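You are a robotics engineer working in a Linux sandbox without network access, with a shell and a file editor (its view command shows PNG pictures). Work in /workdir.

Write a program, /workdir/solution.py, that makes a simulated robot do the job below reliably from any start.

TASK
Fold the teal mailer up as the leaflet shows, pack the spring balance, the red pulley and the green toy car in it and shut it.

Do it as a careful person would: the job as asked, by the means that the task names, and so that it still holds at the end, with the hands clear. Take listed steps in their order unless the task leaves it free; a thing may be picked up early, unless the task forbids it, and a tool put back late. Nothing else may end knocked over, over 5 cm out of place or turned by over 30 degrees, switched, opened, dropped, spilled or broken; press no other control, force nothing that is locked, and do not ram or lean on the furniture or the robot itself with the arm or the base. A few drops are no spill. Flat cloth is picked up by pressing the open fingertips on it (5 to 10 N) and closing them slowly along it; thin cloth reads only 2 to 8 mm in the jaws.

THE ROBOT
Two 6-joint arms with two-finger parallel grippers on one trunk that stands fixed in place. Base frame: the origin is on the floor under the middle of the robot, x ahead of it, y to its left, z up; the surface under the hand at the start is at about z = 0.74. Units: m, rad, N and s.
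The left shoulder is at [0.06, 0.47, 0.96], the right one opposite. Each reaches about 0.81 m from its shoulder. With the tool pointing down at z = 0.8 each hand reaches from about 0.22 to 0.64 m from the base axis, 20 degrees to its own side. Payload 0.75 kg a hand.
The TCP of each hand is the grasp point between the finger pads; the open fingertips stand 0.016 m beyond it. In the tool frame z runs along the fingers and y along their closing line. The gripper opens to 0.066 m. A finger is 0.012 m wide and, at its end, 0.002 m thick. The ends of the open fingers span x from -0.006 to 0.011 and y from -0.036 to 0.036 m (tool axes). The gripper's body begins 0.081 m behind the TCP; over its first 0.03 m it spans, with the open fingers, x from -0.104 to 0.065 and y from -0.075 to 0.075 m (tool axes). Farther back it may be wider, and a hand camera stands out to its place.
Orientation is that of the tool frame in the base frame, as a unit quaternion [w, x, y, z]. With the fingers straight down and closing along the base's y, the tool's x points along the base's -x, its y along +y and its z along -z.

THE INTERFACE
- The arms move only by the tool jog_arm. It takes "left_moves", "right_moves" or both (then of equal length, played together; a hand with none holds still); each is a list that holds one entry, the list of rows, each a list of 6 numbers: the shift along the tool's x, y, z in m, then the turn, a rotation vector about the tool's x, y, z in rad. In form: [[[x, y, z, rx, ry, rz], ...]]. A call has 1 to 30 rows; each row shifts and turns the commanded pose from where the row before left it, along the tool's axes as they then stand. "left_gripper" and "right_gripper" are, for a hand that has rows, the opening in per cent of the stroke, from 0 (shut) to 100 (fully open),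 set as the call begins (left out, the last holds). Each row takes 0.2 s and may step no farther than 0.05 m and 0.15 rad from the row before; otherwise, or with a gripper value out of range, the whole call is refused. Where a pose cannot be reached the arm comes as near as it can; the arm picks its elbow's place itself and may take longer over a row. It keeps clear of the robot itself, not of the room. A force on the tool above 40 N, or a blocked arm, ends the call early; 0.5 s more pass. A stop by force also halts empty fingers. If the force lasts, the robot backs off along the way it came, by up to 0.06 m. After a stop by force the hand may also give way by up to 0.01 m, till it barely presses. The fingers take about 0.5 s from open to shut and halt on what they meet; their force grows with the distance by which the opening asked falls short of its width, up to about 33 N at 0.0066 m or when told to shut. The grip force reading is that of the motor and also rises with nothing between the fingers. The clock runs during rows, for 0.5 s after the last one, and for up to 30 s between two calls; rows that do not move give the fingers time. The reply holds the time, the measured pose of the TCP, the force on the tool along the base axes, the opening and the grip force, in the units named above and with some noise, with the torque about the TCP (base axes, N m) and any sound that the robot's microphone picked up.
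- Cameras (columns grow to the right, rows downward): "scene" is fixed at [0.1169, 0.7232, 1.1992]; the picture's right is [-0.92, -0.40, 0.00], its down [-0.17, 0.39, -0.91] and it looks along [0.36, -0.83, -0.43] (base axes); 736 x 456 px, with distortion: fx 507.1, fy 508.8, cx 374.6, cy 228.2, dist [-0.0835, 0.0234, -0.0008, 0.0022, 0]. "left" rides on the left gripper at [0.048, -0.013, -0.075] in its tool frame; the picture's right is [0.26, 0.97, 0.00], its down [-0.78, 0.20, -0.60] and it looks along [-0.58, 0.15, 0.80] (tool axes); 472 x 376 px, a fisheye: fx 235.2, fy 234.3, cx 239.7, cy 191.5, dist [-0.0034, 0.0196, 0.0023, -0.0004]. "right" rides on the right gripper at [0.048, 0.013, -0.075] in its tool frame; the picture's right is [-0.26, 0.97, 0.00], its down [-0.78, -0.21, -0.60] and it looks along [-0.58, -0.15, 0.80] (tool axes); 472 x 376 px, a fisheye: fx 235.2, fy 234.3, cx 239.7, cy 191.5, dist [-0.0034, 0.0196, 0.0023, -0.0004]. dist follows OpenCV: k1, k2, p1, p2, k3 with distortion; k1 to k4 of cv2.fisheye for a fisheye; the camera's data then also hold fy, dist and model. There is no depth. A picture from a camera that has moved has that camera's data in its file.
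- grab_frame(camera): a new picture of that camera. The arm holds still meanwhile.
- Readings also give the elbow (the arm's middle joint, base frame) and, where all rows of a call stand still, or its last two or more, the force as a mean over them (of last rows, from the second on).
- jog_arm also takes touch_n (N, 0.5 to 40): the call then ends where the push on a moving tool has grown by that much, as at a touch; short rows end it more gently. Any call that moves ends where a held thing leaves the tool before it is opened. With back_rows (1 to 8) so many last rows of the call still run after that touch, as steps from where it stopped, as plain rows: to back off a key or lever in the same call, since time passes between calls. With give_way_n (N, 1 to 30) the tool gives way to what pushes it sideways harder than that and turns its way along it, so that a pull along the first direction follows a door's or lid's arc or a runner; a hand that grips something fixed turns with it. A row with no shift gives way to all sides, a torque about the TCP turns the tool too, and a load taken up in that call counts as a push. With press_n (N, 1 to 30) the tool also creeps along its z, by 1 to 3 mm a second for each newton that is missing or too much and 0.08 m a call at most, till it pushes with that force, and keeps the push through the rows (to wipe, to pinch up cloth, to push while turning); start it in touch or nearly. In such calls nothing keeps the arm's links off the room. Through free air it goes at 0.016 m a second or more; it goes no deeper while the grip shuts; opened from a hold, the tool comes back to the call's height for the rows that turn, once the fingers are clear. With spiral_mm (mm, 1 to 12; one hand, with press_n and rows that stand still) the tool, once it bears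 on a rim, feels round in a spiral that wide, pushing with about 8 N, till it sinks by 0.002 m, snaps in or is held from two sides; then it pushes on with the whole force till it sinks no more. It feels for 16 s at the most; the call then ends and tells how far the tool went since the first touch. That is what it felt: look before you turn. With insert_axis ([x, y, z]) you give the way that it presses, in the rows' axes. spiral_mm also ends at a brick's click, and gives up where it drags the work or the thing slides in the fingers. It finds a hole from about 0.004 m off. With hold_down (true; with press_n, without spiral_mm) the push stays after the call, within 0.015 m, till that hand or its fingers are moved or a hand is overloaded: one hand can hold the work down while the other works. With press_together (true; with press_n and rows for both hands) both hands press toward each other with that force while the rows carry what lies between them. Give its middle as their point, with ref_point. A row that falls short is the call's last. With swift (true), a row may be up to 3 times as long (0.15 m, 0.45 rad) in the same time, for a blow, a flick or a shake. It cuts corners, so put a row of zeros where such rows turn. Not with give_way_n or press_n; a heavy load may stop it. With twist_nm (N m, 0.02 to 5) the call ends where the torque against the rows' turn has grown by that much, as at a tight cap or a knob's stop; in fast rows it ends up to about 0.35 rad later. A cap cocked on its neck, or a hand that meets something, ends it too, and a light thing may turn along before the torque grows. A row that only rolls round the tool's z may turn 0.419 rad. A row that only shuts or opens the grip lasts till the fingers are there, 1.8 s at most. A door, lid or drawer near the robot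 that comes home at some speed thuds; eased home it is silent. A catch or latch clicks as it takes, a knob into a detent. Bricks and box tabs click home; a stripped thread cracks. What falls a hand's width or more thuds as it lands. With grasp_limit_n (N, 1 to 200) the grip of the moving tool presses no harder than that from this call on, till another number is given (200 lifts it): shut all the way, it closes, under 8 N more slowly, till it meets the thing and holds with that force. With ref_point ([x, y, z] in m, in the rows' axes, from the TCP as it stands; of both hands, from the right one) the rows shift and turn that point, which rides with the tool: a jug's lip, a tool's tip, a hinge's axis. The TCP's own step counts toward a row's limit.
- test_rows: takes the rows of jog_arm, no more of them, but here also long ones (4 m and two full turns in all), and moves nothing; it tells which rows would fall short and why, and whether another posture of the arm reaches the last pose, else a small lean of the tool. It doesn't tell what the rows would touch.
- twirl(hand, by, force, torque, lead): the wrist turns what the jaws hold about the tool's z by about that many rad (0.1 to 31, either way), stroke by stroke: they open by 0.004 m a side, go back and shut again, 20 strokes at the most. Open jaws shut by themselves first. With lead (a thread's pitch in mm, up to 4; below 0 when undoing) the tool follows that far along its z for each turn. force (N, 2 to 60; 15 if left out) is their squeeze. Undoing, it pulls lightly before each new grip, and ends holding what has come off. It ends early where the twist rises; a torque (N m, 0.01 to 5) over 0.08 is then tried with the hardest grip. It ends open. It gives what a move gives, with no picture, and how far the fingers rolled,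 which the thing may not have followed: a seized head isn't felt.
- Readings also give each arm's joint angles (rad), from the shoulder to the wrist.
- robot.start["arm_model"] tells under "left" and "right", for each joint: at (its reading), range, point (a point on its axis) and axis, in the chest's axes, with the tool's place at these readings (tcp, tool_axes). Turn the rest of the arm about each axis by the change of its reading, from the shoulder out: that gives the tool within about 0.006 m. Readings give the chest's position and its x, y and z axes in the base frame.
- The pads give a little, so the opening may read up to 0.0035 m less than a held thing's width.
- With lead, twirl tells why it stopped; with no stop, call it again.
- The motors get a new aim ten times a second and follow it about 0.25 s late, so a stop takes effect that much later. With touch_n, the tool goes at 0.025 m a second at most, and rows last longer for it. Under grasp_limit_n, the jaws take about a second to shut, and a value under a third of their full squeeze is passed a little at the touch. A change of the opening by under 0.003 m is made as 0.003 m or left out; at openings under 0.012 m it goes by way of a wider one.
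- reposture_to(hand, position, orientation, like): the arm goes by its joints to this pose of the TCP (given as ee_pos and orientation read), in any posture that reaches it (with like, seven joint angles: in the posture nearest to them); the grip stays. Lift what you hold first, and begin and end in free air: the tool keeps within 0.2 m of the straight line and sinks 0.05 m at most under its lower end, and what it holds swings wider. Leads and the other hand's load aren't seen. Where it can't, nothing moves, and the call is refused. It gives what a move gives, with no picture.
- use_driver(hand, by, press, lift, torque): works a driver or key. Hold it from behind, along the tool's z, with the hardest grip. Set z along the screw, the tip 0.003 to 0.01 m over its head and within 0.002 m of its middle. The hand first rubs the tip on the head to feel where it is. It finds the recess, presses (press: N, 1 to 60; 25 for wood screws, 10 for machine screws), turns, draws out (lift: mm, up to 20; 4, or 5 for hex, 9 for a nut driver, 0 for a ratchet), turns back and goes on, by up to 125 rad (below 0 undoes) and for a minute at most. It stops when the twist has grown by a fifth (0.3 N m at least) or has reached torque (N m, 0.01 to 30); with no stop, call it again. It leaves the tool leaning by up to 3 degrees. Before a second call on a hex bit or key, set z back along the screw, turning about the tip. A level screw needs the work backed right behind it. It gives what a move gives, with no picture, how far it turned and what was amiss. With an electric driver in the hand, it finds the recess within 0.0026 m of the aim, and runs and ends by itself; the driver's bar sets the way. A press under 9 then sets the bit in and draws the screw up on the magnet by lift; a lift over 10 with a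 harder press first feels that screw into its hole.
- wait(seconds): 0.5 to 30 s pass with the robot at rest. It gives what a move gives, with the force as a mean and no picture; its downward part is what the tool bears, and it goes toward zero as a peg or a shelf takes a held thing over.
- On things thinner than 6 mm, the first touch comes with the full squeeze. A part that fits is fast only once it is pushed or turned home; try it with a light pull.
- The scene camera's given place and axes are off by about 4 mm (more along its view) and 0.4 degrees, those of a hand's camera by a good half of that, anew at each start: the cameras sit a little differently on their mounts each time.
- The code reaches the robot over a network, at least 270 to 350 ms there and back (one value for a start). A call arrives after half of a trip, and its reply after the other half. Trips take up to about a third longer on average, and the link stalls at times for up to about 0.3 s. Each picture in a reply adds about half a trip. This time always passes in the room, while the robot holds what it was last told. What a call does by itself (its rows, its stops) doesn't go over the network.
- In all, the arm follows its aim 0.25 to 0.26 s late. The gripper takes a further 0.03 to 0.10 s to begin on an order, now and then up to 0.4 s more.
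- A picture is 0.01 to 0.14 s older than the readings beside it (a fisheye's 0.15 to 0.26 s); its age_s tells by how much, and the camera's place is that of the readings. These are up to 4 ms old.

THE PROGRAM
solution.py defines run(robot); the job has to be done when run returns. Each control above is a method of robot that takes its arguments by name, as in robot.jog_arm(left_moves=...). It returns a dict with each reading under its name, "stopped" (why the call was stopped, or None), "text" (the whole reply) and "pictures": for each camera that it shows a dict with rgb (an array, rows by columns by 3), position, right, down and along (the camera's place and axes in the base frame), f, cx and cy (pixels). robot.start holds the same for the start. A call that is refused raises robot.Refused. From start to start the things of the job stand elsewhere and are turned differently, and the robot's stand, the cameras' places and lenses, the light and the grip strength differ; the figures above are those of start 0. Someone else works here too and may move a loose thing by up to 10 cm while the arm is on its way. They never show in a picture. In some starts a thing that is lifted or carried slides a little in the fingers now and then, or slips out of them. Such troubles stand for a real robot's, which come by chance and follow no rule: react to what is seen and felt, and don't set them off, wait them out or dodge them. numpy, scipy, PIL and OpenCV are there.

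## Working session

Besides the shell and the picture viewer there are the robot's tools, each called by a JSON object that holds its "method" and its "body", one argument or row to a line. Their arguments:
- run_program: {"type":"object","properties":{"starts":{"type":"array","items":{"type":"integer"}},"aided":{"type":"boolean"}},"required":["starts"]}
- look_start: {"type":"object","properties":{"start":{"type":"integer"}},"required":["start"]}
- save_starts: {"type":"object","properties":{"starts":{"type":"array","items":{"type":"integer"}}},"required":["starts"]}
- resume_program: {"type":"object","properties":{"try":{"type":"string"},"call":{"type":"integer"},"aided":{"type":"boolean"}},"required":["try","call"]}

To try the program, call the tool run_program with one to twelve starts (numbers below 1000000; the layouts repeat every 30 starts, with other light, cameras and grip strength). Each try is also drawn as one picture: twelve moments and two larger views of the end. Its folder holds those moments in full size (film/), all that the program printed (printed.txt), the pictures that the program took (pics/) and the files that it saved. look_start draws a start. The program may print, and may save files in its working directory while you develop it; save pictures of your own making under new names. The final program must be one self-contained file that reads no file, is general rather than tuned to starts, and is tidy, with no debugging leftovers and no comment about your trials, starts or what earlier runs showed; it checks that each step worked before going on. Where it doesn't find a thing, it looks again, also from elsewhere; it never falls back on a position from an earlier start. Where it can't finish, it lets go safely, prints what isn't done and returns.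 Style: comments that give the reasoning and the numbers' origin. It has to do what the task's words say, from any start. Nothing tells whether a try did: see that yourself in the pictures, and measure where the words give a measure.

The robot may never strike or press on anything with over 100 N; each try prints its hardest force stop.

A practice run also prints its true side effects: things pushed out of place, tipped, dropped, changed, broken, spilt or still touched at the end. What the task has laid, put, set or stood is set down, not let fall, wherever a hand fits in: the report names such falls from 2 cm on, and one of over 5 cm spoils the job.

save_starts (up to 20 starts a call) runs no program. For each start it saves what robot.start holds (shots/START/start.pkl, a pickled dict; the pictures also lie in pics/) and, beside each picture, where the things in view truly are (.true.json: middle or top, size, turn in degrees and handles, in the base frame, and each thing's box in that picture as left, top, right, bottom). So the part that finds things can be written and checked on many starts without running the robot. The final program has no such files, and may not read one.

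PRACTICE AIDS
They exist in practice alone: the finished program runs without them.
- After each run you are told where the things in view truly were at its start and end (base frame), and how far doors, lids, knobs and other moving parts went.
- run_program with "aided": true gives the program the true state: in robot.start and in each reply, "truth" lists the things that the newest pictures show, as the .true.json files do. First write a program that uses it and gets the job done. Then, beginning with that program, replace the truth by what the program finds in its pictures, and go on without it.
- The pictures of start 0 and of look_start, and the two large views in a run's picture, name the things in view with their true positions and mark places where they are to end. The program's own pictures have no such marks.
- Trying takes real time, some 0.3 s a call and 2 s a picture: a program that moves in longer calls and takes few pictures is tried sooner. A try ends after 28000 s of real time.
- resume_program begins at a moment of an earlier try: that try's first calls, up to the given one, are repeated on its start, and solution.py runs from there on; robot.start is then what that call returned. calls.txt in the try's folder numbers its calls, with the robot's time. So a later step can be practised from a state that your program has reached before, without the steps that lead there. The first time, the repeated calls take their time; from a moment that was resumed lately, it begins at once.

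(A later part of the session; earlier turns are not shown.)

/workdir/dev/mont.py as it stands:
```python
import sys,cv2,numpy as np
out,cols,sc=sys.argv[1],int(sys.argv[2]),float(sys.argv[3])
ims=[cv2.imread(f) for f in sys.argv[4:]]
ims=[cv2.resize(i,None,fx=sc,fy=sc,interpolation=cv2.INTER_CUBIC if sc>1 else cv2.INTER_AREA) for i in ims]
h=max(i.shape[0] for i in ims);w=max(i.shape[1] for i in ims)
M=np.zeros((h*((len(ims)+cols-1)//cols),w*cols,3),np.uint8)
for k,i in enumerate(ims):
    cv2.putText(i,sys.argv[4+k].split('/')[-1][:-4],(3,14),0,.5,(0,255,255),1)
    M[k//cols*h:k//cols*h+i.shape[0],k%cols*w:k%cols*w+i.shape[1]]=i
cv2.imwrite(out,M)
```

```bash
cd /workdir; ls -la dev; cat dev/parts.txt; wc -l dev/*.py
```

```text
total 73924
drwxr-xr-x 2 agent agent     4096 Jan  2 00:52 .
drwxr-xr-x 7 agent agent     4096 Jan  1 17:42 ..
-rw-r--r-- 1 agent agent      684 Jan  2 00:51 a.py
-rw-r--r-- 1 agent agent   244665 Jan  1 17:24 acc.pkl
-rw-r--r-- 1 agent agent      677 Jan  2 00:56 b.py
-rw-r--r-- 1 agent agent      747 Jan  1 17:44 band.py
-rw-r--r-- 1 agent agent      761 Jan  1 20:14 c.py
-rw-r--r-- 1 agent agent 65105731 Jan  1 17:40 cal.pkl
-rw-r--r-- 1 agent agent     3462 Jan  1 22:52 chk.py
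-rw-r--r-- 1 agent agent     8556 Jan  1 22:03 core.py
-rw-r--r-- 1 agent agent     3933 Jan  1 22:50 dbg.py
-rw-r--r-- 1 agent agent      779 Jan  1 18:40 e1.py
-rw-r--r-- 1 agent agent      614 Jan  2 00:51 e2.py
-rw-r--r-- 1 agent agent     1710 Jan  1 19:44 e3.py
-rw-r--r-- 1 agent agent     2603 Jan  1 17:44 env.py
-rw-r--r-- 1 agent agent    17881 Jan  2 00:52 ex.py
-rw-r--r-- 1 agent agent     3683 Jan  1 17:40 geo.py
-rw-r--r-- 1 agent agent     2408 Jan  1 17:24 lib0.py
-rw-r--r-- 1 agent agent  2479817 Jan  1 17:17 m0.png
-rw-r--r-- 1 agent agent  2422290 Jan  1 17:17 m1.png
-rw-r--r-- 1 agent agent  2558797 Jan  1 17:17 m2.png
-rwxr-xr-x 1 agent agent      589 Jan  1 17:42 mk.py
-rwxr-xr-x 1 agent agent       55 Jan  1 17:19 mk.sh
-rw-r--r-- 1 agent agent     5697 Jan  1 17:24 model.py
-rw-r--r-- 1 agent agent      553 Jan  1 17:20 mont.py
-rwxr-xr-x 1 agent agent      212 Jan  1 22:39 o.sh
-rwxr-xr-x 1 agent agent      209 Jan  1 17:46 p.sh
-rw-r--r-- 1 agent agent       30 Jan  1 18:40 parts.txt
-rw-r--r-- 1 agent agent  2753299 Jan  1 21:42 z.png
geo.py model.py core.py ex.py
   12 dev/a.py
   11 dev/b.py
   19 dev/band.py
    7 dev/c.py
   54 dev/chk.py
  151 dev/core.py
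   48 dev/dbg.py
   11 dev/e1.py
    7 dev/e2.py
   19 dev/e3.py
   34 dev/env.py
  241 dev/ex.py
   74 dev/geo.py
   47 dev/lib0.py
   12 dev/mk.py
   95 dev/model.py
   10 dev/mont.py
  852 total
```

```bash
cd /workdir; cat dev/geo.py dev/model.py
```

```text
import json, pickle, time
import numpy as np, cv2
from scipy.spatial.transform import Rotation as Rot
from scipy.optimize import least_squares
def A(*a): return np.array(a, float)
def unit(v): v=np.asarray(v,float); return v/np.linalg.norm(v)
def rotv(v): return Rot.from_rotvec(v).as_matrix()
def logr(R): return Rot.from_matrix(R).as_rotvec()
def q2R(q): return Rot.from_quat([q[1],q[2],q[3],q[0]]).as_matrix()
def R2q(R): q=Rot.from_matrix(R).as_quat(); return [q[3],q[0],q[1],q[2]]
def Rx(a): return rotv([np.radians(a),0,0])
def Ry(a): return rotv([0,np.radians(a),0])
def Rz(a): return rotv([0,0,np.radians(a)])
def T_(R=np.eye(3),p=(0,0,0)):
    T=np.eye(4);T[:3,:3]=R;T[:3,3]=p;return T
def inv(T): return T_(T[:3,:3].T,-T[:3,:3].T@T[:3,3])
def app(T,p): return np.asarray(p)@T[:3,:3].T+T[:3,3]
def camT(c):
    R=np.array([c['right'],c['down'],c['along']],float).T
    u,_,v=np.linalg.svd(R); return T_(u@v,c['position'])
def proj_c(c,P):
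    P=np.atleast_2d(P); d=np.asarray(c['dist'],float)
    if c['model']=='fisheye':
        r=np.hypot(P[:,0],P[:,1])+1e-12; t=np.arctan2(r,P[:,2]); t2=t*t
        s=t*(1+t2*(d[0]+t2*(d[1]+t2*(d[2]+t2*d[3]))))/r
        x,y=P[:,0]*s,P[:,1]*s
    else:
        z=np.maximum(P[:,2],1e-3); a,b=P[:,0]/z,P[:,1]/z; r2=np.minimum(a*a+b*b,2.0)
        s=1+r2*(d[0]+r2*(d[1]+r2*d[4]))
        x=a*s+2*d[2]*a*b+d[3]*(r2+2*a*a); y=b*s+d[2]*(r2+2*b*b)+2*d[3]*a*b
    return np.stack([c['f']*x+c['cx'],c['fy']*y+c['cy']],1)
def proj(c,P,T=None): return proj_c(c,app(inv(camT(c) if T is None else T),P))
def rays_c(c,px):
    px=np.atleast_2d(np.asarray(px,float)); d=np.asarray(c['dist'],float)
    x=(px[:,0]-c['cx'])/c['f']; y=(px[:,1]-c['cy'])/c['fy']
    if c['model']=='fisheye':
        r=np.hypot(x,y)+1e-12; t=r.copy()
        for _ in range(8):
            t2=t*t; t=r/(1+t2*(d[0]+t2*(d[1]+t2*(d[2]+t2*d[3]))))
        return np.stack([np.sin(t)*x/r,np.sin(t)*y/r,np.cos(t)],1)
    a,b=x.copy(),y.copy()
    for _ in range(8):
        r2=a*a+b*b; s=1+r2*(d[0]+r2*(d[1]+r2*d[4]))
        a,b=(x-2*d[2]*a*b-d[3]*(r2+2*a*a))/s,(y-d[2]*(r2+2*b*b)-2*d[3]*a*b)/s
    v=np.stack([a,b,np.ones_like(a)],1); return v/np.linalg.norm(v,axis=1,keepdims=True)
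def onplane(c,px,z,T=None):
    T=camT(c) if T is None else T
    v=rays_c(c,px)@T[:3,:3].T; return T[:3,3]+v*((z-T[2,3])/v[:,2])[:,None]
SIGN={'left':-1.,'right':1.}
def shoulder(h): return A(.06,-.47*SIGN[h],.96)
L1,L1OFF,L2,L3=np.hypot(.3,.06),np.arctan2(.06,.3),.3,.1998
QLO=A(-3.054,-1.815,.035,-3.054,-1.833,-3.054);QHI=A(3.054,1.222,3.107,3.054,2.199,3.054)
TOOL0=np.array([[0,0,1],[0,1,0],[-1,0,0]],float)
def fk(h,q,allp=False):
    s=SIGN[h]; R=rotv([0,0,s*q[0]]); p=shoulder(h)
    e=p+R@rotv([0,q[1]+L1OFF,0])@A(0,0,L1)
    R=R@rotv([0,q[1]+q[2]-np.pi/2,0]); w=e+R[:,0]*L2
    R=R@rotv([s*q[3],0,0])@rotv([0,q[4],0])@rotv([s*q[5],0,0])@TOOL0
    T=T_(R,w+R[:,2]*L3)
    return (T,e,w) if allp else T
def ik(h,T,flip=False):
    s=SIGN[h]; w=T[:3,3]-T[:3,2]*L3-shoulder(h); d=np.linalg.norm(w)
    az=np.arctan2(w[1],w[0]); el=np.arctan2(w[2],np.hypot(w[0],w[1]))
    c=(L1*L1+d*d-L2*L2)/(2*L1*d)
    if abs(c)>1: return None
    up=el+np.arccos(c); q1=np.pi/2-up-L1OFF
    bend=np.pi-np.arccos((L1*L1+L2*L2-d*d)/(2*L1*L2)); q2=bend+L1OFF
    R=(rotv([0,0,az])@rotv([0,q1+q2-np.pi/2,0])).T@T[:3,:3]@TOOL0.T
    q4=np.arccos(np.clip(R[0,0],-1,1)); q3=np.arctan2(R[1,0],-R[2,0]); q5=np.arctan2(R[0,1],R[0,2])
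    if flip: q4=-q4; q3=(q3+2*np.pi)%(2*np.pi)-np.pi; q5=(q5+2*np.pi)%(2*np.pi)-np.pi
    return A(s*az,q1,q2,s*q3,q4,s*q5)
def toolR(z,xhint):
    z=unit(z); x=unit(np.asarray(xhint,float)-z*np.dot(xhint,z)); return np.array([x,np.cross(z,x),z]).T
DOWN=np.diag([-1.,1,-1])
TH=3.0
def mirror(poly,su,sv): return [(u*su,v*sv) for u,v in poly]
def make_panels():
    # name: parent, pivot (u,v), axis (u,v), outline; the outline's closing edge is the hinge
    P={'base':(None,(0,0),(1,0),[(-54,-88.2),(54,-88.2),(54,88.2),(-54,88.2)])}
    notch=[(-113+10*np.cos(a),10*np.sin(a)) for a in np.linspace(-np.pi/2,np.pi/2,5)]
    P['front']=('base',(-54,0),(0,1),[(-54,-85),(-113,-85)]+notch+[(-113,85),(-54,85)])
    P['back']=('base',(54,0),(0,-1),[(54,-85),(113,-85),(113,85),(54,85)])
    P['lid']=('back',(113,0),(0,-1),[(113,-76.7),(217.7,-76.7),(217.7,76.7),(113,76.7)])
    t=[(217.7,72.5),(254,72),(263,69),(269.5,62.5),(272,53)]
    P['tuck']=('lid',(217.7,0),(0,-1),mirror(t,1,-1)+t[::-1])
    for s,n in((1,'L'),(-1,'R')):
        ear=[(58,85),(58,130),(61,134),(94.5,134),(108.5,110),(110.5,85)]
        P['fear'+n]=('front',(0,85*s),(s,0),mirror(ear,-1,s))
        P['bear'+n]=('back',(0,85*s),(s,0),mirror(ear,1,s))
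        P['outer'+n]=('base',(0,88.2*s),(s,0),mirror([(-55,88.2),(-55,147.3),(55,147.3),(55,88.2)],1,s))
        P['top'+n]=('outer'+n,(0,147.3*s),(s,0),mirror([(-51.5,147.3),(-51.5,154.1),(51.5,154.1),(51.5,147.3)],1,s))
        P['inner'+n]=('top'+n,(0,154.1*s),(s,0),mirror([(-51.5,154.1),(-48.5,212),(48.5,212),(51.5,154.1)],1,s))
        P['wing'+n]=('lid',(0,76.7*s),(s,0),mirror([(115,76.7),(118,90),(128,104),(160,127),(194,127),(211,76.7)],1,s))
    return P
PANELS=make_panels()
def frames(ang):
    F={}
    for n,(par,piv,ax,_) in PANELS.items():
        if par is None: F[n]=np.eye(4); continue
        R=rotv(np.radians(ang.get(n,0.))*A(*ax,0)); p=A(*piv,TH/2)/1e3
        F[n]=F[par]@T_(R,p-R@p)
    return F
def inside(poly,q):
    a=np.asarray(poly,float); b=np.roll(a,-1,0)
    x,y=q[:,0,None],q[:,1,None]
    c=((a[:,1]>y)!=(b[:,1]>y))&(x<(b[:,0]-a[:,0])*(y-a[:,1])/(b[:,1]-a[:,1]+1e-12)+a[:,0])
    return c.sum(1)%2==1
def make_rim(step=3.):
    out={}
    for n,(_,_,_,poly) in PANELS.items():
        pts=[];nrm=[]
        for a,b in zip(np.array(poly,float),np.roll(np.array(poly,float),-1,0)):
            l=np.linalg.norm(b-a); k=max(1,int(l/step)); q=a+(b-a)*((np.arange(k)+.5)/k)[:,None]
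            e=A(b[1]-a[1],a[0]-b[0])/l
            if inside(poly,((a+b)/2+e*.2)[None])[0]: e=-e
            free=np.ones(k,bool)
            for m in PANELS:
                if m!=n: free&=~inside(PANELS[m][3],q+e*1.)
            pts.append(q[free]); nrm.append(np.tile(e,(free.sum(),1)))
        out[n]=(np.vstack(pts)/1e3,np.vstack(nrm))
    return out
RIM=make_rim()
def first_hit(F,o,d):
    best=np.full(len(d),np.inf); who=np.full(len(d),-1)
    for i,(n,(_,_,_,poly)) in enumerate(PANELS.items()):
        Ti=inv(F[n]); oo=app(Ti,o); dd=d@Ti[:3,:3].T
        t=(TH/2e3-oo[2])/(dd[:,2]+1e-12); q=(oo+dd*t[:,None])[:,:2]*1e3
        ok=(t>0)&(t<best)&inside(poly,q); best[ok]=t[ok]; who[ok]=i
    return best,who
def tealness(rgb):
    f=cv2.GaussianBlur(rgb.astype(np.float32),(0,0),.6)
    return ((f[...,1]+f[...,2])/2-f[...,0])/(f.sum(2)/3+15)
def sample(im,p): return cv2.remap(im,p[...,0].astype(np.float32),p[...,1].astype(np.float32),cv2.INTER_LINEAR,borderMode=cv2.BORDER_CONSTANT,borderValue=float('nan'))
def outline(c,C,ang):
    """C: camera in the mailer frame. Visible rim points against non-mailer background."""
    F=frames(ang); o=C[:3,3]; N=[];Q=[];P=[];E=[]
    for n,(q,e) in RIM.items():
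        if not len(q): continue
        z=TH/1e3 if app(inv(F[n]),o)[2]>TH/2e3 else 0.
        q3=np.c_[q,np.full(len(q),z)]; N+=[n]*len(q); Q.append(q3); P.append(app(F[n],q3)); E.append(np.c_[e,np.zeros(len(e))]@F[n][:3,:3].T)
    N=np.array(N);Q=np.vstack(Q);P=np.vstack(P);E=np.vstack(E)
    Tn=np.vstack([np.cross(np.c_[RIM[n][1],np.zeros(len(RIM[n][1]))],[0,0,1])@F[n][:3,:3].T for n in RIM if len(RIM[n][0])])
    p=proj(c,P,C); t=proj(c,P+Tn*1e-3,C)-p; nn=np.c_[t[:,1],-t[:,0]]; nn/=np.linalg.norm(nn,axis=1,keepdims=True)+1e-9
    nn*=np.sign(((proj(c,P+E*1e-3,C)-p)*nn).sum(1))[:,None]
    H,W=c['rgb'].shape[:2]; ok=(p[:,0]>3)&(p[:,0]<W-4)&(p[:,1]>3)&(p[:,1]<H-4)&(app(inv(C),P)[:,2]>.01)
    N,Q,P,p,nn=N[ok],Q[ok],P[ok],p[ok],nn[ok]
    d=P-o; r=np.linalg.norm(d,axis=1); t,_=first_hit(F,o,d/r[:,None]); seen=t>r-.008
    _,w=first_hit(F,o,rays_c(c,p+nn*5)@C[:3,:3].T)
    return N,Q,P,p,nn,seen,w<0
def find_edges(teal,bright,p,nn,reach):
    s=np.arange(-reach-3,reach+3.01,.5); pts=p[:,None]+nn[:,None]*s[None,:,None]
    v=sample(teal,pts); g=v[:,:-6]-v[:,6:]; sc=s[3:-3]
    g=np.nan_to_num(g); k=np.argmax(g*(1-.3*(sc/reach)**2),1); i=np.arange(len(k)); k=np.clip(k,1,len(sc)-2)
    a,b,cc=g[i,k-1],g[i,k],g[i,k+1]; off=sc[k]+.25*np.clip((a-cc)/(a-2*b+cc-1e-9),-1,1)
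    br=sample(bright,pts); outv=br[i,np.minimum(k+9,len(s)-1)]; inv_=br[i,np.maximum(k-3,0)]
    return off,(b>.12)&(outv>inv_*.9)
def fit_cam(c,C,ang={},reaches=(25,12,6,3,3)):
    teal=tealness(c['rgb']); bright=c['rgb'].astype(np.float32).mean(2)
    for reach in reaches:
        N,Q,P,p,nn,seen,bg=outline(c,C,ang); k=seen&bg; N,Q,P,p,nn=N[k],Q[k],P[k],p[k],nn[k]
        off,ok=find_edges(teal,bright,p,nn,reach); N,Q,P,tg,nn=N[ok],Q[ok],P[ok],(p+nn*off[:,None])[ok],nn[ok]
        f=lambda x:((proj(c,P,C@T_(rotv(x[:3]),x[3:]))-tg)*nn).sum(1)
        r=least_squares(f,np.zeros(6),loss='cauchy',f_scale=reach/5,x_scale=[1,1,1,.2,.2,.2]); C=C@T_(rotv(r.x[:3]),r.x[3:])
    return C,r.fun,N,Q,tg
def draw(c,C,ang={},sc=2,tg=None):
    im=cv2.resize(c['rgb'][...,::-1].copy(),None,fx=sc,fy=sc,interpolation=cv2.INTER_CUBIC)
    N,Q,P,p,nn,seen,bg=outline(c,C,ang)
    for q,b in zip(p[seen],bg[seen]): cv2.circle(im,tuple(int(v) for v in((q+.5)*sc-.5)*16),12,(0,0,255) if b else(255,0,255),-1,cv2.LINE_AA,4)
    return im
```

```bash
cd /workdir; cat dev/core.py dev/dbg.py dev/mk.py dev/o.sh dev/p.sh
```

```text
HANDS=('left','right')
TABLE=.74
TIP=.016
STRICT=True
def pitch_loads(h,q):
    T,e,w=fk(h,q,True); s=shoulder(h); d=A(np.cos(SIGN[h]*q[0]),np.sin(SIGN[h]*q[0]),0); c=w+T[:3,2]*.1
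    return (.6*(e-s)+(w-s)+1.5*(c-s))@d,((w-e)+1.5*(c-e))@d
def dead_band(h,q):
    a,b=pitch_loads(h,q)
    return A(0,BAND[0]*a,BAND[1]*b,0,0,0),A(.0017,BAND[2]*a,BAND[3]*b,.003,.004,.003)
STIFF=A(60,290,250,30,90,20)
def jacobian(h,q,at=(0,0,TIP)):
    p=app(fk(h,q),at); return np.array([(app(fk(h,q+d),at)-p)/1e-5 for d in np.eye(6)*1e-5])
BAND=[.0154,.013,.0117,.014]
class Arm:
    def __init__(s,h,start):
        s.h=h; s.dq=np.zeros(6); s.mount=np.eye(4); s.cmd=T_(DOWN,A(*start[h+'_ee_pos'])+A(0,0,.006)); s.update(start)
        s.edge=np.zeros((3,6)); s.exact=False; s.push=np.zeros(3); s.at=A(0,0,TIP); s.side=np.zeros(6); s.goal=s.true(); s.grip=100
    def update(s,r):
        h=s.h; s.read=T_(q2R(r[h+'_orientation']),r[h+'_ee_pos']); s.q=ik(h,s.read,r[h+'_joint angles'][5]<0)
        if s.q is None: s.q=np.delete(r[h+'_joint angles'],2)
        s.gap=r[h+'_finger_gap']; s.force=A(*r[h+'_force'])
    def true(s): return fk(s.h,s.q+s.dq)
    def plan(s,Ts,comp=True,push=None):
        """commanded poses for the true poses Ts"""
        out=[]; q0=s.q.copy(); side=s.side.copy()
        f0=s.push; s.push=f0 if push is None else A(*push)
        for i,T in enumerate(Ts):
            q=ik(s.h,T)
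            if q is None: raise ValueError('unreachable %s %s'%(s.h,T[:3,3]))
            q=q-s.dq; d=q-q0
            if comp:
                mv=abs(d)>.001; side=np.where(mv,np.sign(d),side); q0=np.where(mv,q,q0)
            J=jacobian(s.h,q,s.at); give=J@(f0+(s.push-f0)*(i+1)/len(Ts))/STIFF; more=J@(s.push-f0)/STIFF
            if push is not None: side=np.where(~mv&(abs(more)>.002),np.sign(more),side)
            c,w=dead_band(s.h,q); out.append(fk(s.h,q+give-c+side*w-s.edge[side.astype(int),range(6)]))
        s.side=side
        return out
    def learn(s,q0,gain=.5):
        if not s.exact: return
        c,w=dead_band(s.h,s.q); e=s.q-ik(s.h,s.cmd)-c+s.side*w
        for j in range(6):
            k=int(s.side[j])
            if k and (s.q[j]-q0[j])*k>.001: s.edge[k,j]+=gain*np.clip(e[j]-s.edge[k,j],-.006,.006)
            elif k and (e[j]-s.edge[k,j])*k<0: s.edge[k,j]+=gain*np.clip(e[j]-s.edge[k,j],-.006,.006)
        s.edge[0]=(s.edge[1]+s.edge[-1])/2
def between(a,b,t): return T_(a[:3,:3]@rotv(logr(a[:3,:3].T@b[:3,:3])*t),a[:3,3]*(1-t)+b[:3,3]*t)
def dist(a,b): return np.linalg.norm(a[:3,3]-b[:3,3]),np.linalg.norm(logr(a[:3,:3].T@b[:3,:3]))
class Rig:
    def __init__(s,robot):
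        s.r=robot; s.arm={h:Arm(h,robot.start) for h in HANDS}; s.last=robot.start; s.n=0; s.log=[]; s.M=None; s.ang={}; s.views=[]
    def call(s,name,**kw):
        r=getattr(s.r,name)(**kw); s.n+=1
        if name!='grab_frame':
            s.last=r
            for a in s.arm.values(): a.update(r)
        return r
    def send(s,C,**kw):
        """C: hand -> commanded poses, equally many"""
        rows={h:[] for h in C}; poses={h:[] for h in C}; cur={h:s.arm[h].cmd for h in C}
        for i in range(len(next(iter(C.values())))):
            k=max(int(max(d/.045,a/.14))+1 for d,a in(dist(cur[h],C[h][i]) for h in C))
            for h in C:
                a=cur[h]
                for j in range(1,k+1):
                    b=between(a,C[h][i],j/k); d=inv(cur[h])@b; cur[h]=b; poses[h].append(b)
                    rows[h].append([float(v) for v in(*d[:3,3],*logr(d[:3,:3]))])
        n=len(rows[h])
        for a in range(0,n,30):
            r=s.call('jog_arm',**{h+'_moves':[rows[h][a:a+30]] for h in C},**kw)
            notes=[ln for ln in r['text'].split('\n') if not ln.startswith(('clock','left_','right_','chest','left joints','right joints','stops so far'))]
            if notes: s.say('   !',' | '.join(notes)[:260])
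            cut=bool(r['stopped']) or 'approached as far' in r['text']
            for h in C: s.arm[h].cmd=poses[h][min(a+29,n-1)]
            for h in(HANDS if r['stopped'] else C if cut else()):
                s.arm[h].cmd=s.arm[h].read.copy(); s.arm[h].goal=s.arm[h].true(); s.arm[h].side[:]=0
            if cut and STRICT and 'left the tool' not in(r['stopped'] or ''): raise RuntimeError('cut')
            if cut: break
        return not cut
    def move(s,left=None,right=None,step=.03,turn=.12,still=0,comp=True,free=False,push={},rows=1,tag='',**kw):
        q0={h:a.q for h,a in s.arm.items()}
        G={h:(T if isinstance(T,list) else [T]) for h,T in(('left',left),('right',right)) if T is not None}
        P={h:[] for h in G}
        for i in range(len(next(iter(G.values())))):
            a={h:G[h][i-1] if i else s.arm[h].goal for h in G}
            k=max(max(rows,int(max(d/step,t/turn)-1e-6)+1) for d,t in(dist(a[h],G[h][i]) for h in G))
            for h in G: P[h]+=[between(a[h],G[h][i],j/k) for j in range(1,k+1)]
        C={}
        for h in G:
            C[h]=s.arm[h].plan(P[h],comp,push.get(h)); C[h]+=[C[h][-1]]*still; s.arm[h].goal=G[h][-1]
            if h+'_gripper' in kw: s.arm[h].grip=kw[h+'_gripper']
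        ok=s.send(C,**kw); s.note(tag,G)
        if ok and free:
            for h in G: s.arm[h].learn(q0[h])
        return ok
    def settle(s,*hands,tol=.001,tries=2):
        for _ in range(tries):
            G={h:s.arm[h].goal for h in hands if dist(s.arm[h].true(),s.arm[h].goal)[0]>tol}
            if G: s.move(**G,free=True,tag='_settle')
    def anchor(s,h,T):
        a=s.arm[h]; T=fk(h,ik(h,T)-a.dq)
        s.call('reposture_to',hand=h,position=[float(v) for v in T[:3,3]],orientation=[float(v) for v in R2q(T[:3,:3])])
        a.cmd=T; a.goal=a.true(); a.side[:]=0; a.exact=True; s.note('anchor',[h])
    def look(s,cam,tag=''):
        r=s.call('grab_frame',camera=cam); c=dict(r['pictures'][cam]); c['name']=cam
        if cam in s.arm: c['q']=s.arm[cam].q.copy(); c['X']=inv(s.arm[cam].read)@camT(c); c['gap']=s.arm[cam].gap
        s.pic(c,r,tag)
        return c
    def cam_pose(s,c):
        if c['name'] not in s.arm: return camT(c)
        a=s.arm[c['name']]; return fk(a.h,c['q']+a.dq)@c['X']@a.mount
def small(x): return T_(rotv(x[:3]),x[3:6])
def log6(T): return np.r_[logr(T[:3,:3]),T[:3,3]]
def flat_pose(x): return T_(rotv([0,0,x[2]]),[x[0],x[1],TABLE])
def yaw_of(M): return np.arctan2(M[1,0],M[0,0])
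def add_view(g,c,reaches):
    C,res,N,Q,tg=fit_cam(c,inv(g.M)@g.cam_pose(c),reaches=reaches)
    if len(res)<80 or np.median(abs(res))>.7: g.say('bad view',len(res)); return
    N,Q,P,p,nn,seen,bg=outline(c,C,{}); k=seen&bg; off,ok=find_edges(tealness(c['rgb']),c['rgb'].astype(np.float32).mean(2),p[k],nn[k],3)
    P,p,nn=P[k][ok],p[k][ok],nn[k][ok]
    J=np.array([((proj(c,P,C@small(d))-p)*nn).sum(1)/1e-5 for d in np.eye(6)*1e-5]).T
    S=np.linalg.inv(J.T@J/2.**2)+np.diag([.003]*3+[.0005]*3)**2
    g.views.append(dict(h=c['name'],q=c['q'],X=c['X'],C=C,W=np.linalg.cholesky(np.linalg.inv(S)).T))
def calibrate(g):
    sig=A(.02,.02,.025,.04,.04,.03,.004,.004,.004,.002,.002,.002)
    def res(x):
        M=flat_pose(x[24:]); o=[x[:12]/sig,x[12:24]/sig]
        for v in g.views:
            y=x[:12] if v['h']=='left' else x[12:24]
            o.append(v['W']@log6(inv(M@v['C'])@fk(v['h'],v['q']+y[:6])@v['X']@small(y[6:])))
        return np.concatenate(o)
    x=np.r_[np.concatenate([np.r_[a.dq,log6(a.mount)] for a in g.arm.values()]),g.M[0,3],g.M[1,3],yaw_of(g.M)]
    r=least_squares(res,x,loss='soft_l1',f_scale=2.,x_scale=.01); x=r.x
    for a,y in zip(g.arm.values(),(x[:12],x[12:24])): a.dq=y[:6]; a.mount=small(y[6:]); a.goal=a.true()
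    g.M=flat_pose(x[24:]); return r
def hand_R(z,x): return toolR(z,x)
def survey(g):
    m=g.M[:3,3]
    for h in HANDS:
        s=-SIGN[h]; first=True
        for dx,dy,z,lean,roll in((.05,0,.93,(-.3,.45),0),(.07,.04,.85,(-.3,.15),-1.2),(.04,-.02,.84,(-.1,.8),-.2),(.08,0,.86,(-.3,.7),1.0),(.13,.0,.86,(-.55,.5),0)):
            p=A(m[0]+dx,m[1]+dy*s,z)
            for k in range(30):
                T=T_(toolR((lean[0],-s*lean[1],-1),(-np.cos(roll),-s*np.sin(roll),0)),p); q=ik(h,T)
                if q is not None and q[2]>.5: break
                p=p+unit((shoulder(h)-p)*[1,1,0])*.01
            if first: g.anchor(h,T)
            else: g.move(**{h:T},tag='_survey',free=True)
            add_view(g,g.look(h,'cal'),(30,20,12,6,3,3) if first else(16,10,6,3,3)); r=calibrate(g); first=False
        g.move(**{h:T_(toolR((0,-.3*s,-1),(-1,0,0)),(.35,m[1]+s*.27,.95))},tag='_park',free=True)
    g.say('cal',np.round(r.x*1e3,1).tolist(),'rms',np.round(r.fun[24:].std(),2))
import base64,zlib,traceback
np.set_printoptions(suppress=True,linewidth=200,precision=1)
SHORT={'front wall':'front','back wall':'back','lid':'lid','tuck flap':'tuck','left front ear':'fearL','right front ear':'fearR','left back ear':'bearL','right back ear':'bearR','left outer wall':'outerL','right outer wall':'outerR','left wall top':'topL','right wall top':'topR','left inner wall':'innerL','right inner wall':'innerR','left lid wing':'wingL','right lid wing':'wingR'}
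OUT=[]
def truth_ang(tr): return {SHORT.get(t['name'][12:],t['name'][12:]):t['now'] for t in tr or [] if t['name'].startswith('teal mailer ') and 'now' in t}
def truth_str(tr):
    if not tr: return ''
    m=[t for t in tr if t['name']=='teal mailer']
    return (('M%s y%s t%s '%(m[0]['centre'],m[0]['yaw']+90,m[0]['tilt'])).replace('0.','.') if m else '')+' '.join('%s:%.0f'%(k,v) for k,v in sorted(truth_ang(tr).items()) if abs(v)>=2)
def _say(s,*a): OUT.append('%d '%s.n+' '.join(str(x) for x in a))
def _note(s,tag,G):
    s.log.append(dict(n=s.n,tag=tag,hands=list(G),truth=s.last.get('truth'),clock=s.last['clock'],M=s.M,arms={h:dict(q=a.q,cmd=a.cmd,goal=a.goal,true=a.true(),gap=a.gap,force=a.force,side=a.side.copy(),edge=a.edge.copy()) for h,a in s.arm.items()}))
    if tag[:1]!='_':
        Mi=inv(s.M) if s.M is not None else np.eye(4)
        s.say(tag,*['%s at%s e%s F%s g%.1f'%(h[0],app(Mi@s.arm[h].true(),s.arm[h].at)*1e3,Mi[:3,:3]@(app(s.arm[h].true(),s.arm[h].at)-app(s.arm[h].goal,s.arm[h].at))*1e3,np.round(Mi[:3,:3]@s.arm[h].force).astype(int),s.arm[h].gap*1e3) for h in G],truth_str(s.last.get('truth')) if VERB else '')
def _pic(s,c,r,tag):
    s.log.append(dict(n=s.n,tag=tag,pic=c,truth=r.get('truth'),T=s.cam_pose(c),M=s.M,ang=dict(s.ang)))
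    if tag not in('cal','_') and r.get('truth'): s.say('pic',c['name'],tag,truth_str(r.get('truth')))
Rig.say=_say;Rig.note=_note;Rig.pic=_pic
VERB=False
FAKE={h+k:v for h in HANDS for k,v in(('_ee_pos',[.3,0,1]),('_orientation',[0,0,1,0]),('_joint angles',[1]*7),('_finger_gap',0),('_force',[0,0,0]))}
STATES={}
def snapshot(g,name):
    d={k:v for k,v in g.__dict__.items() if k not in('r','log','last','arm')}; d['arm']={h:dict(a.__dict__) for h,a in g.arm.items()}
    STATES[name]=pickle.dumps(d); g.say('== state',name)
def restore(robot):
    g=Rig.__new__(Rig); d=pickle.loads(zlib.decompress(base64.b64decode(STATE))); arms=d.pop('arm'); g.__dict__.update(d); g.r=robot; g.log=[]; g.last=dict(robot.start,clock=0); g.arm={}
    for h in arms: a=Arm(h,robot.start if h+'_ee_pos' in robot.start else FAKE); a.__dict__.update(arms[h]); g.arm[h]=a
    return g
def true_M(truth):
    T={t['name']:t for t in truth}; m=T['teal mailer']; return T_(Rz(m['yaw']+90),(*m['centre'][:2],.74))
def run(robot):
    g=restore(robot) if STATE else Rig(robot)
    try: main(g)
    except Exception: OUT.append(traceback.format_exc()[-900:]); print(OUT[-1][-300:])
    pickle.dump(dict(log=g.log,states=STATES),open('log.pkl','wb')); open('out.txt','w').write('\n'.join(OUT)+'\n')
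def truth_M(tr):
    T={t['name']:t for t in tr}; a=[(0,0)]; b=[T['teal mailer']['centre'][:2]]; y=[]
    for n,p,ax in(('front wall',(-54,0),90),('back wall',(54,0),-90),('left outer wall',(0,88.2),0),('right outer wall',(0,-88.2),180)):
        t=T.get('teal mailer '+n)
        if t: a.append(p); b.append(t['pivot'][:2]); y.append((np.degrees(np.arctan2(t['axis'][1],t['axis'][0]))-ax+180)%360-180)
    R=Rz(np.mean(y+[T['teal mailer']['yaw']+90])); return T_(R,[*(np.mean(b,0)-R[:2,:2]@np.mean(a,0)/1e3),.74])
def cheat(g,cam='scene'):
    r=g.call('grab_frame',camera=cam); c=dict(r['pictures'][cam]); c['name']=cam
    if cam in g.arm: c['q']=g.arm[cam].q.copy(); c['X']=inv(g.arm[cam].read)@camT(c); c['gap']=g.arm[cam].gap
    Mt=truth_M(r['truth'])
    if not hasattr(g,'D'): g.D=g.M@inv(Mt)
    M=g.D@Mt; d=log6(inv(g.M)@M); g.M=M; g.pic(c,r,'moved %.1f %.1f %.1fdeg'%(d[3]*1e3,d[4]*1e3,np.degrees(d[2])))
#!/usr/bin/env python3
# usage: mk.py exp.py [run_dir state_name]
import sys,pickle,zlib,base64,glob,os
os.chdir('/workdir/dev')
parts=open('parts.txt').read().split()
src=''.join(open(f).read() for f in parts+['dbg.py',sys.argv[1]])
st=None
if len(sys.argv)>2:
    d=glob.glob('/workdir/runs/%s*'%sys.argv[2])[0]
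    raw=pickle.load(open(d+'/log.pkl','rb'))['states'][sys.argv[3]]; st=base64.b64encode(zlib.compress(raw)).decode()
    print('resume',os.path.basename(d),'call',pickle.loads(raw)['n'])
open('/workdir/solution.py','w').write(src+'\nSTATE=%r\n'%st); compile(src,'s','exec')
#!/bin/bash
cd /workdir; d=$(ls -d runs/${1}* | tail -1); echo $d; sed 's/M\[[^]]*\] y[-0-9.]* t0//;s/bear/b/g;s/fear/f/g;s/inner/i/g;s/outer/o/g;s/top\([LR]\)/t\1/g;s/  */ /g;s/\[ /[/g' $d/out.txt | cut -c1-220
#!/bin/bash
# p.sh N cols scale [pattern] : montage of the last N pictures of the last run
cd /workdir; d=$(ls -d runs/${RUN}* | tail -1); python3 dev/mont.py dev/z.png $2 $3 $(ls $d/pics/*$4*.png | tail -$1)
```

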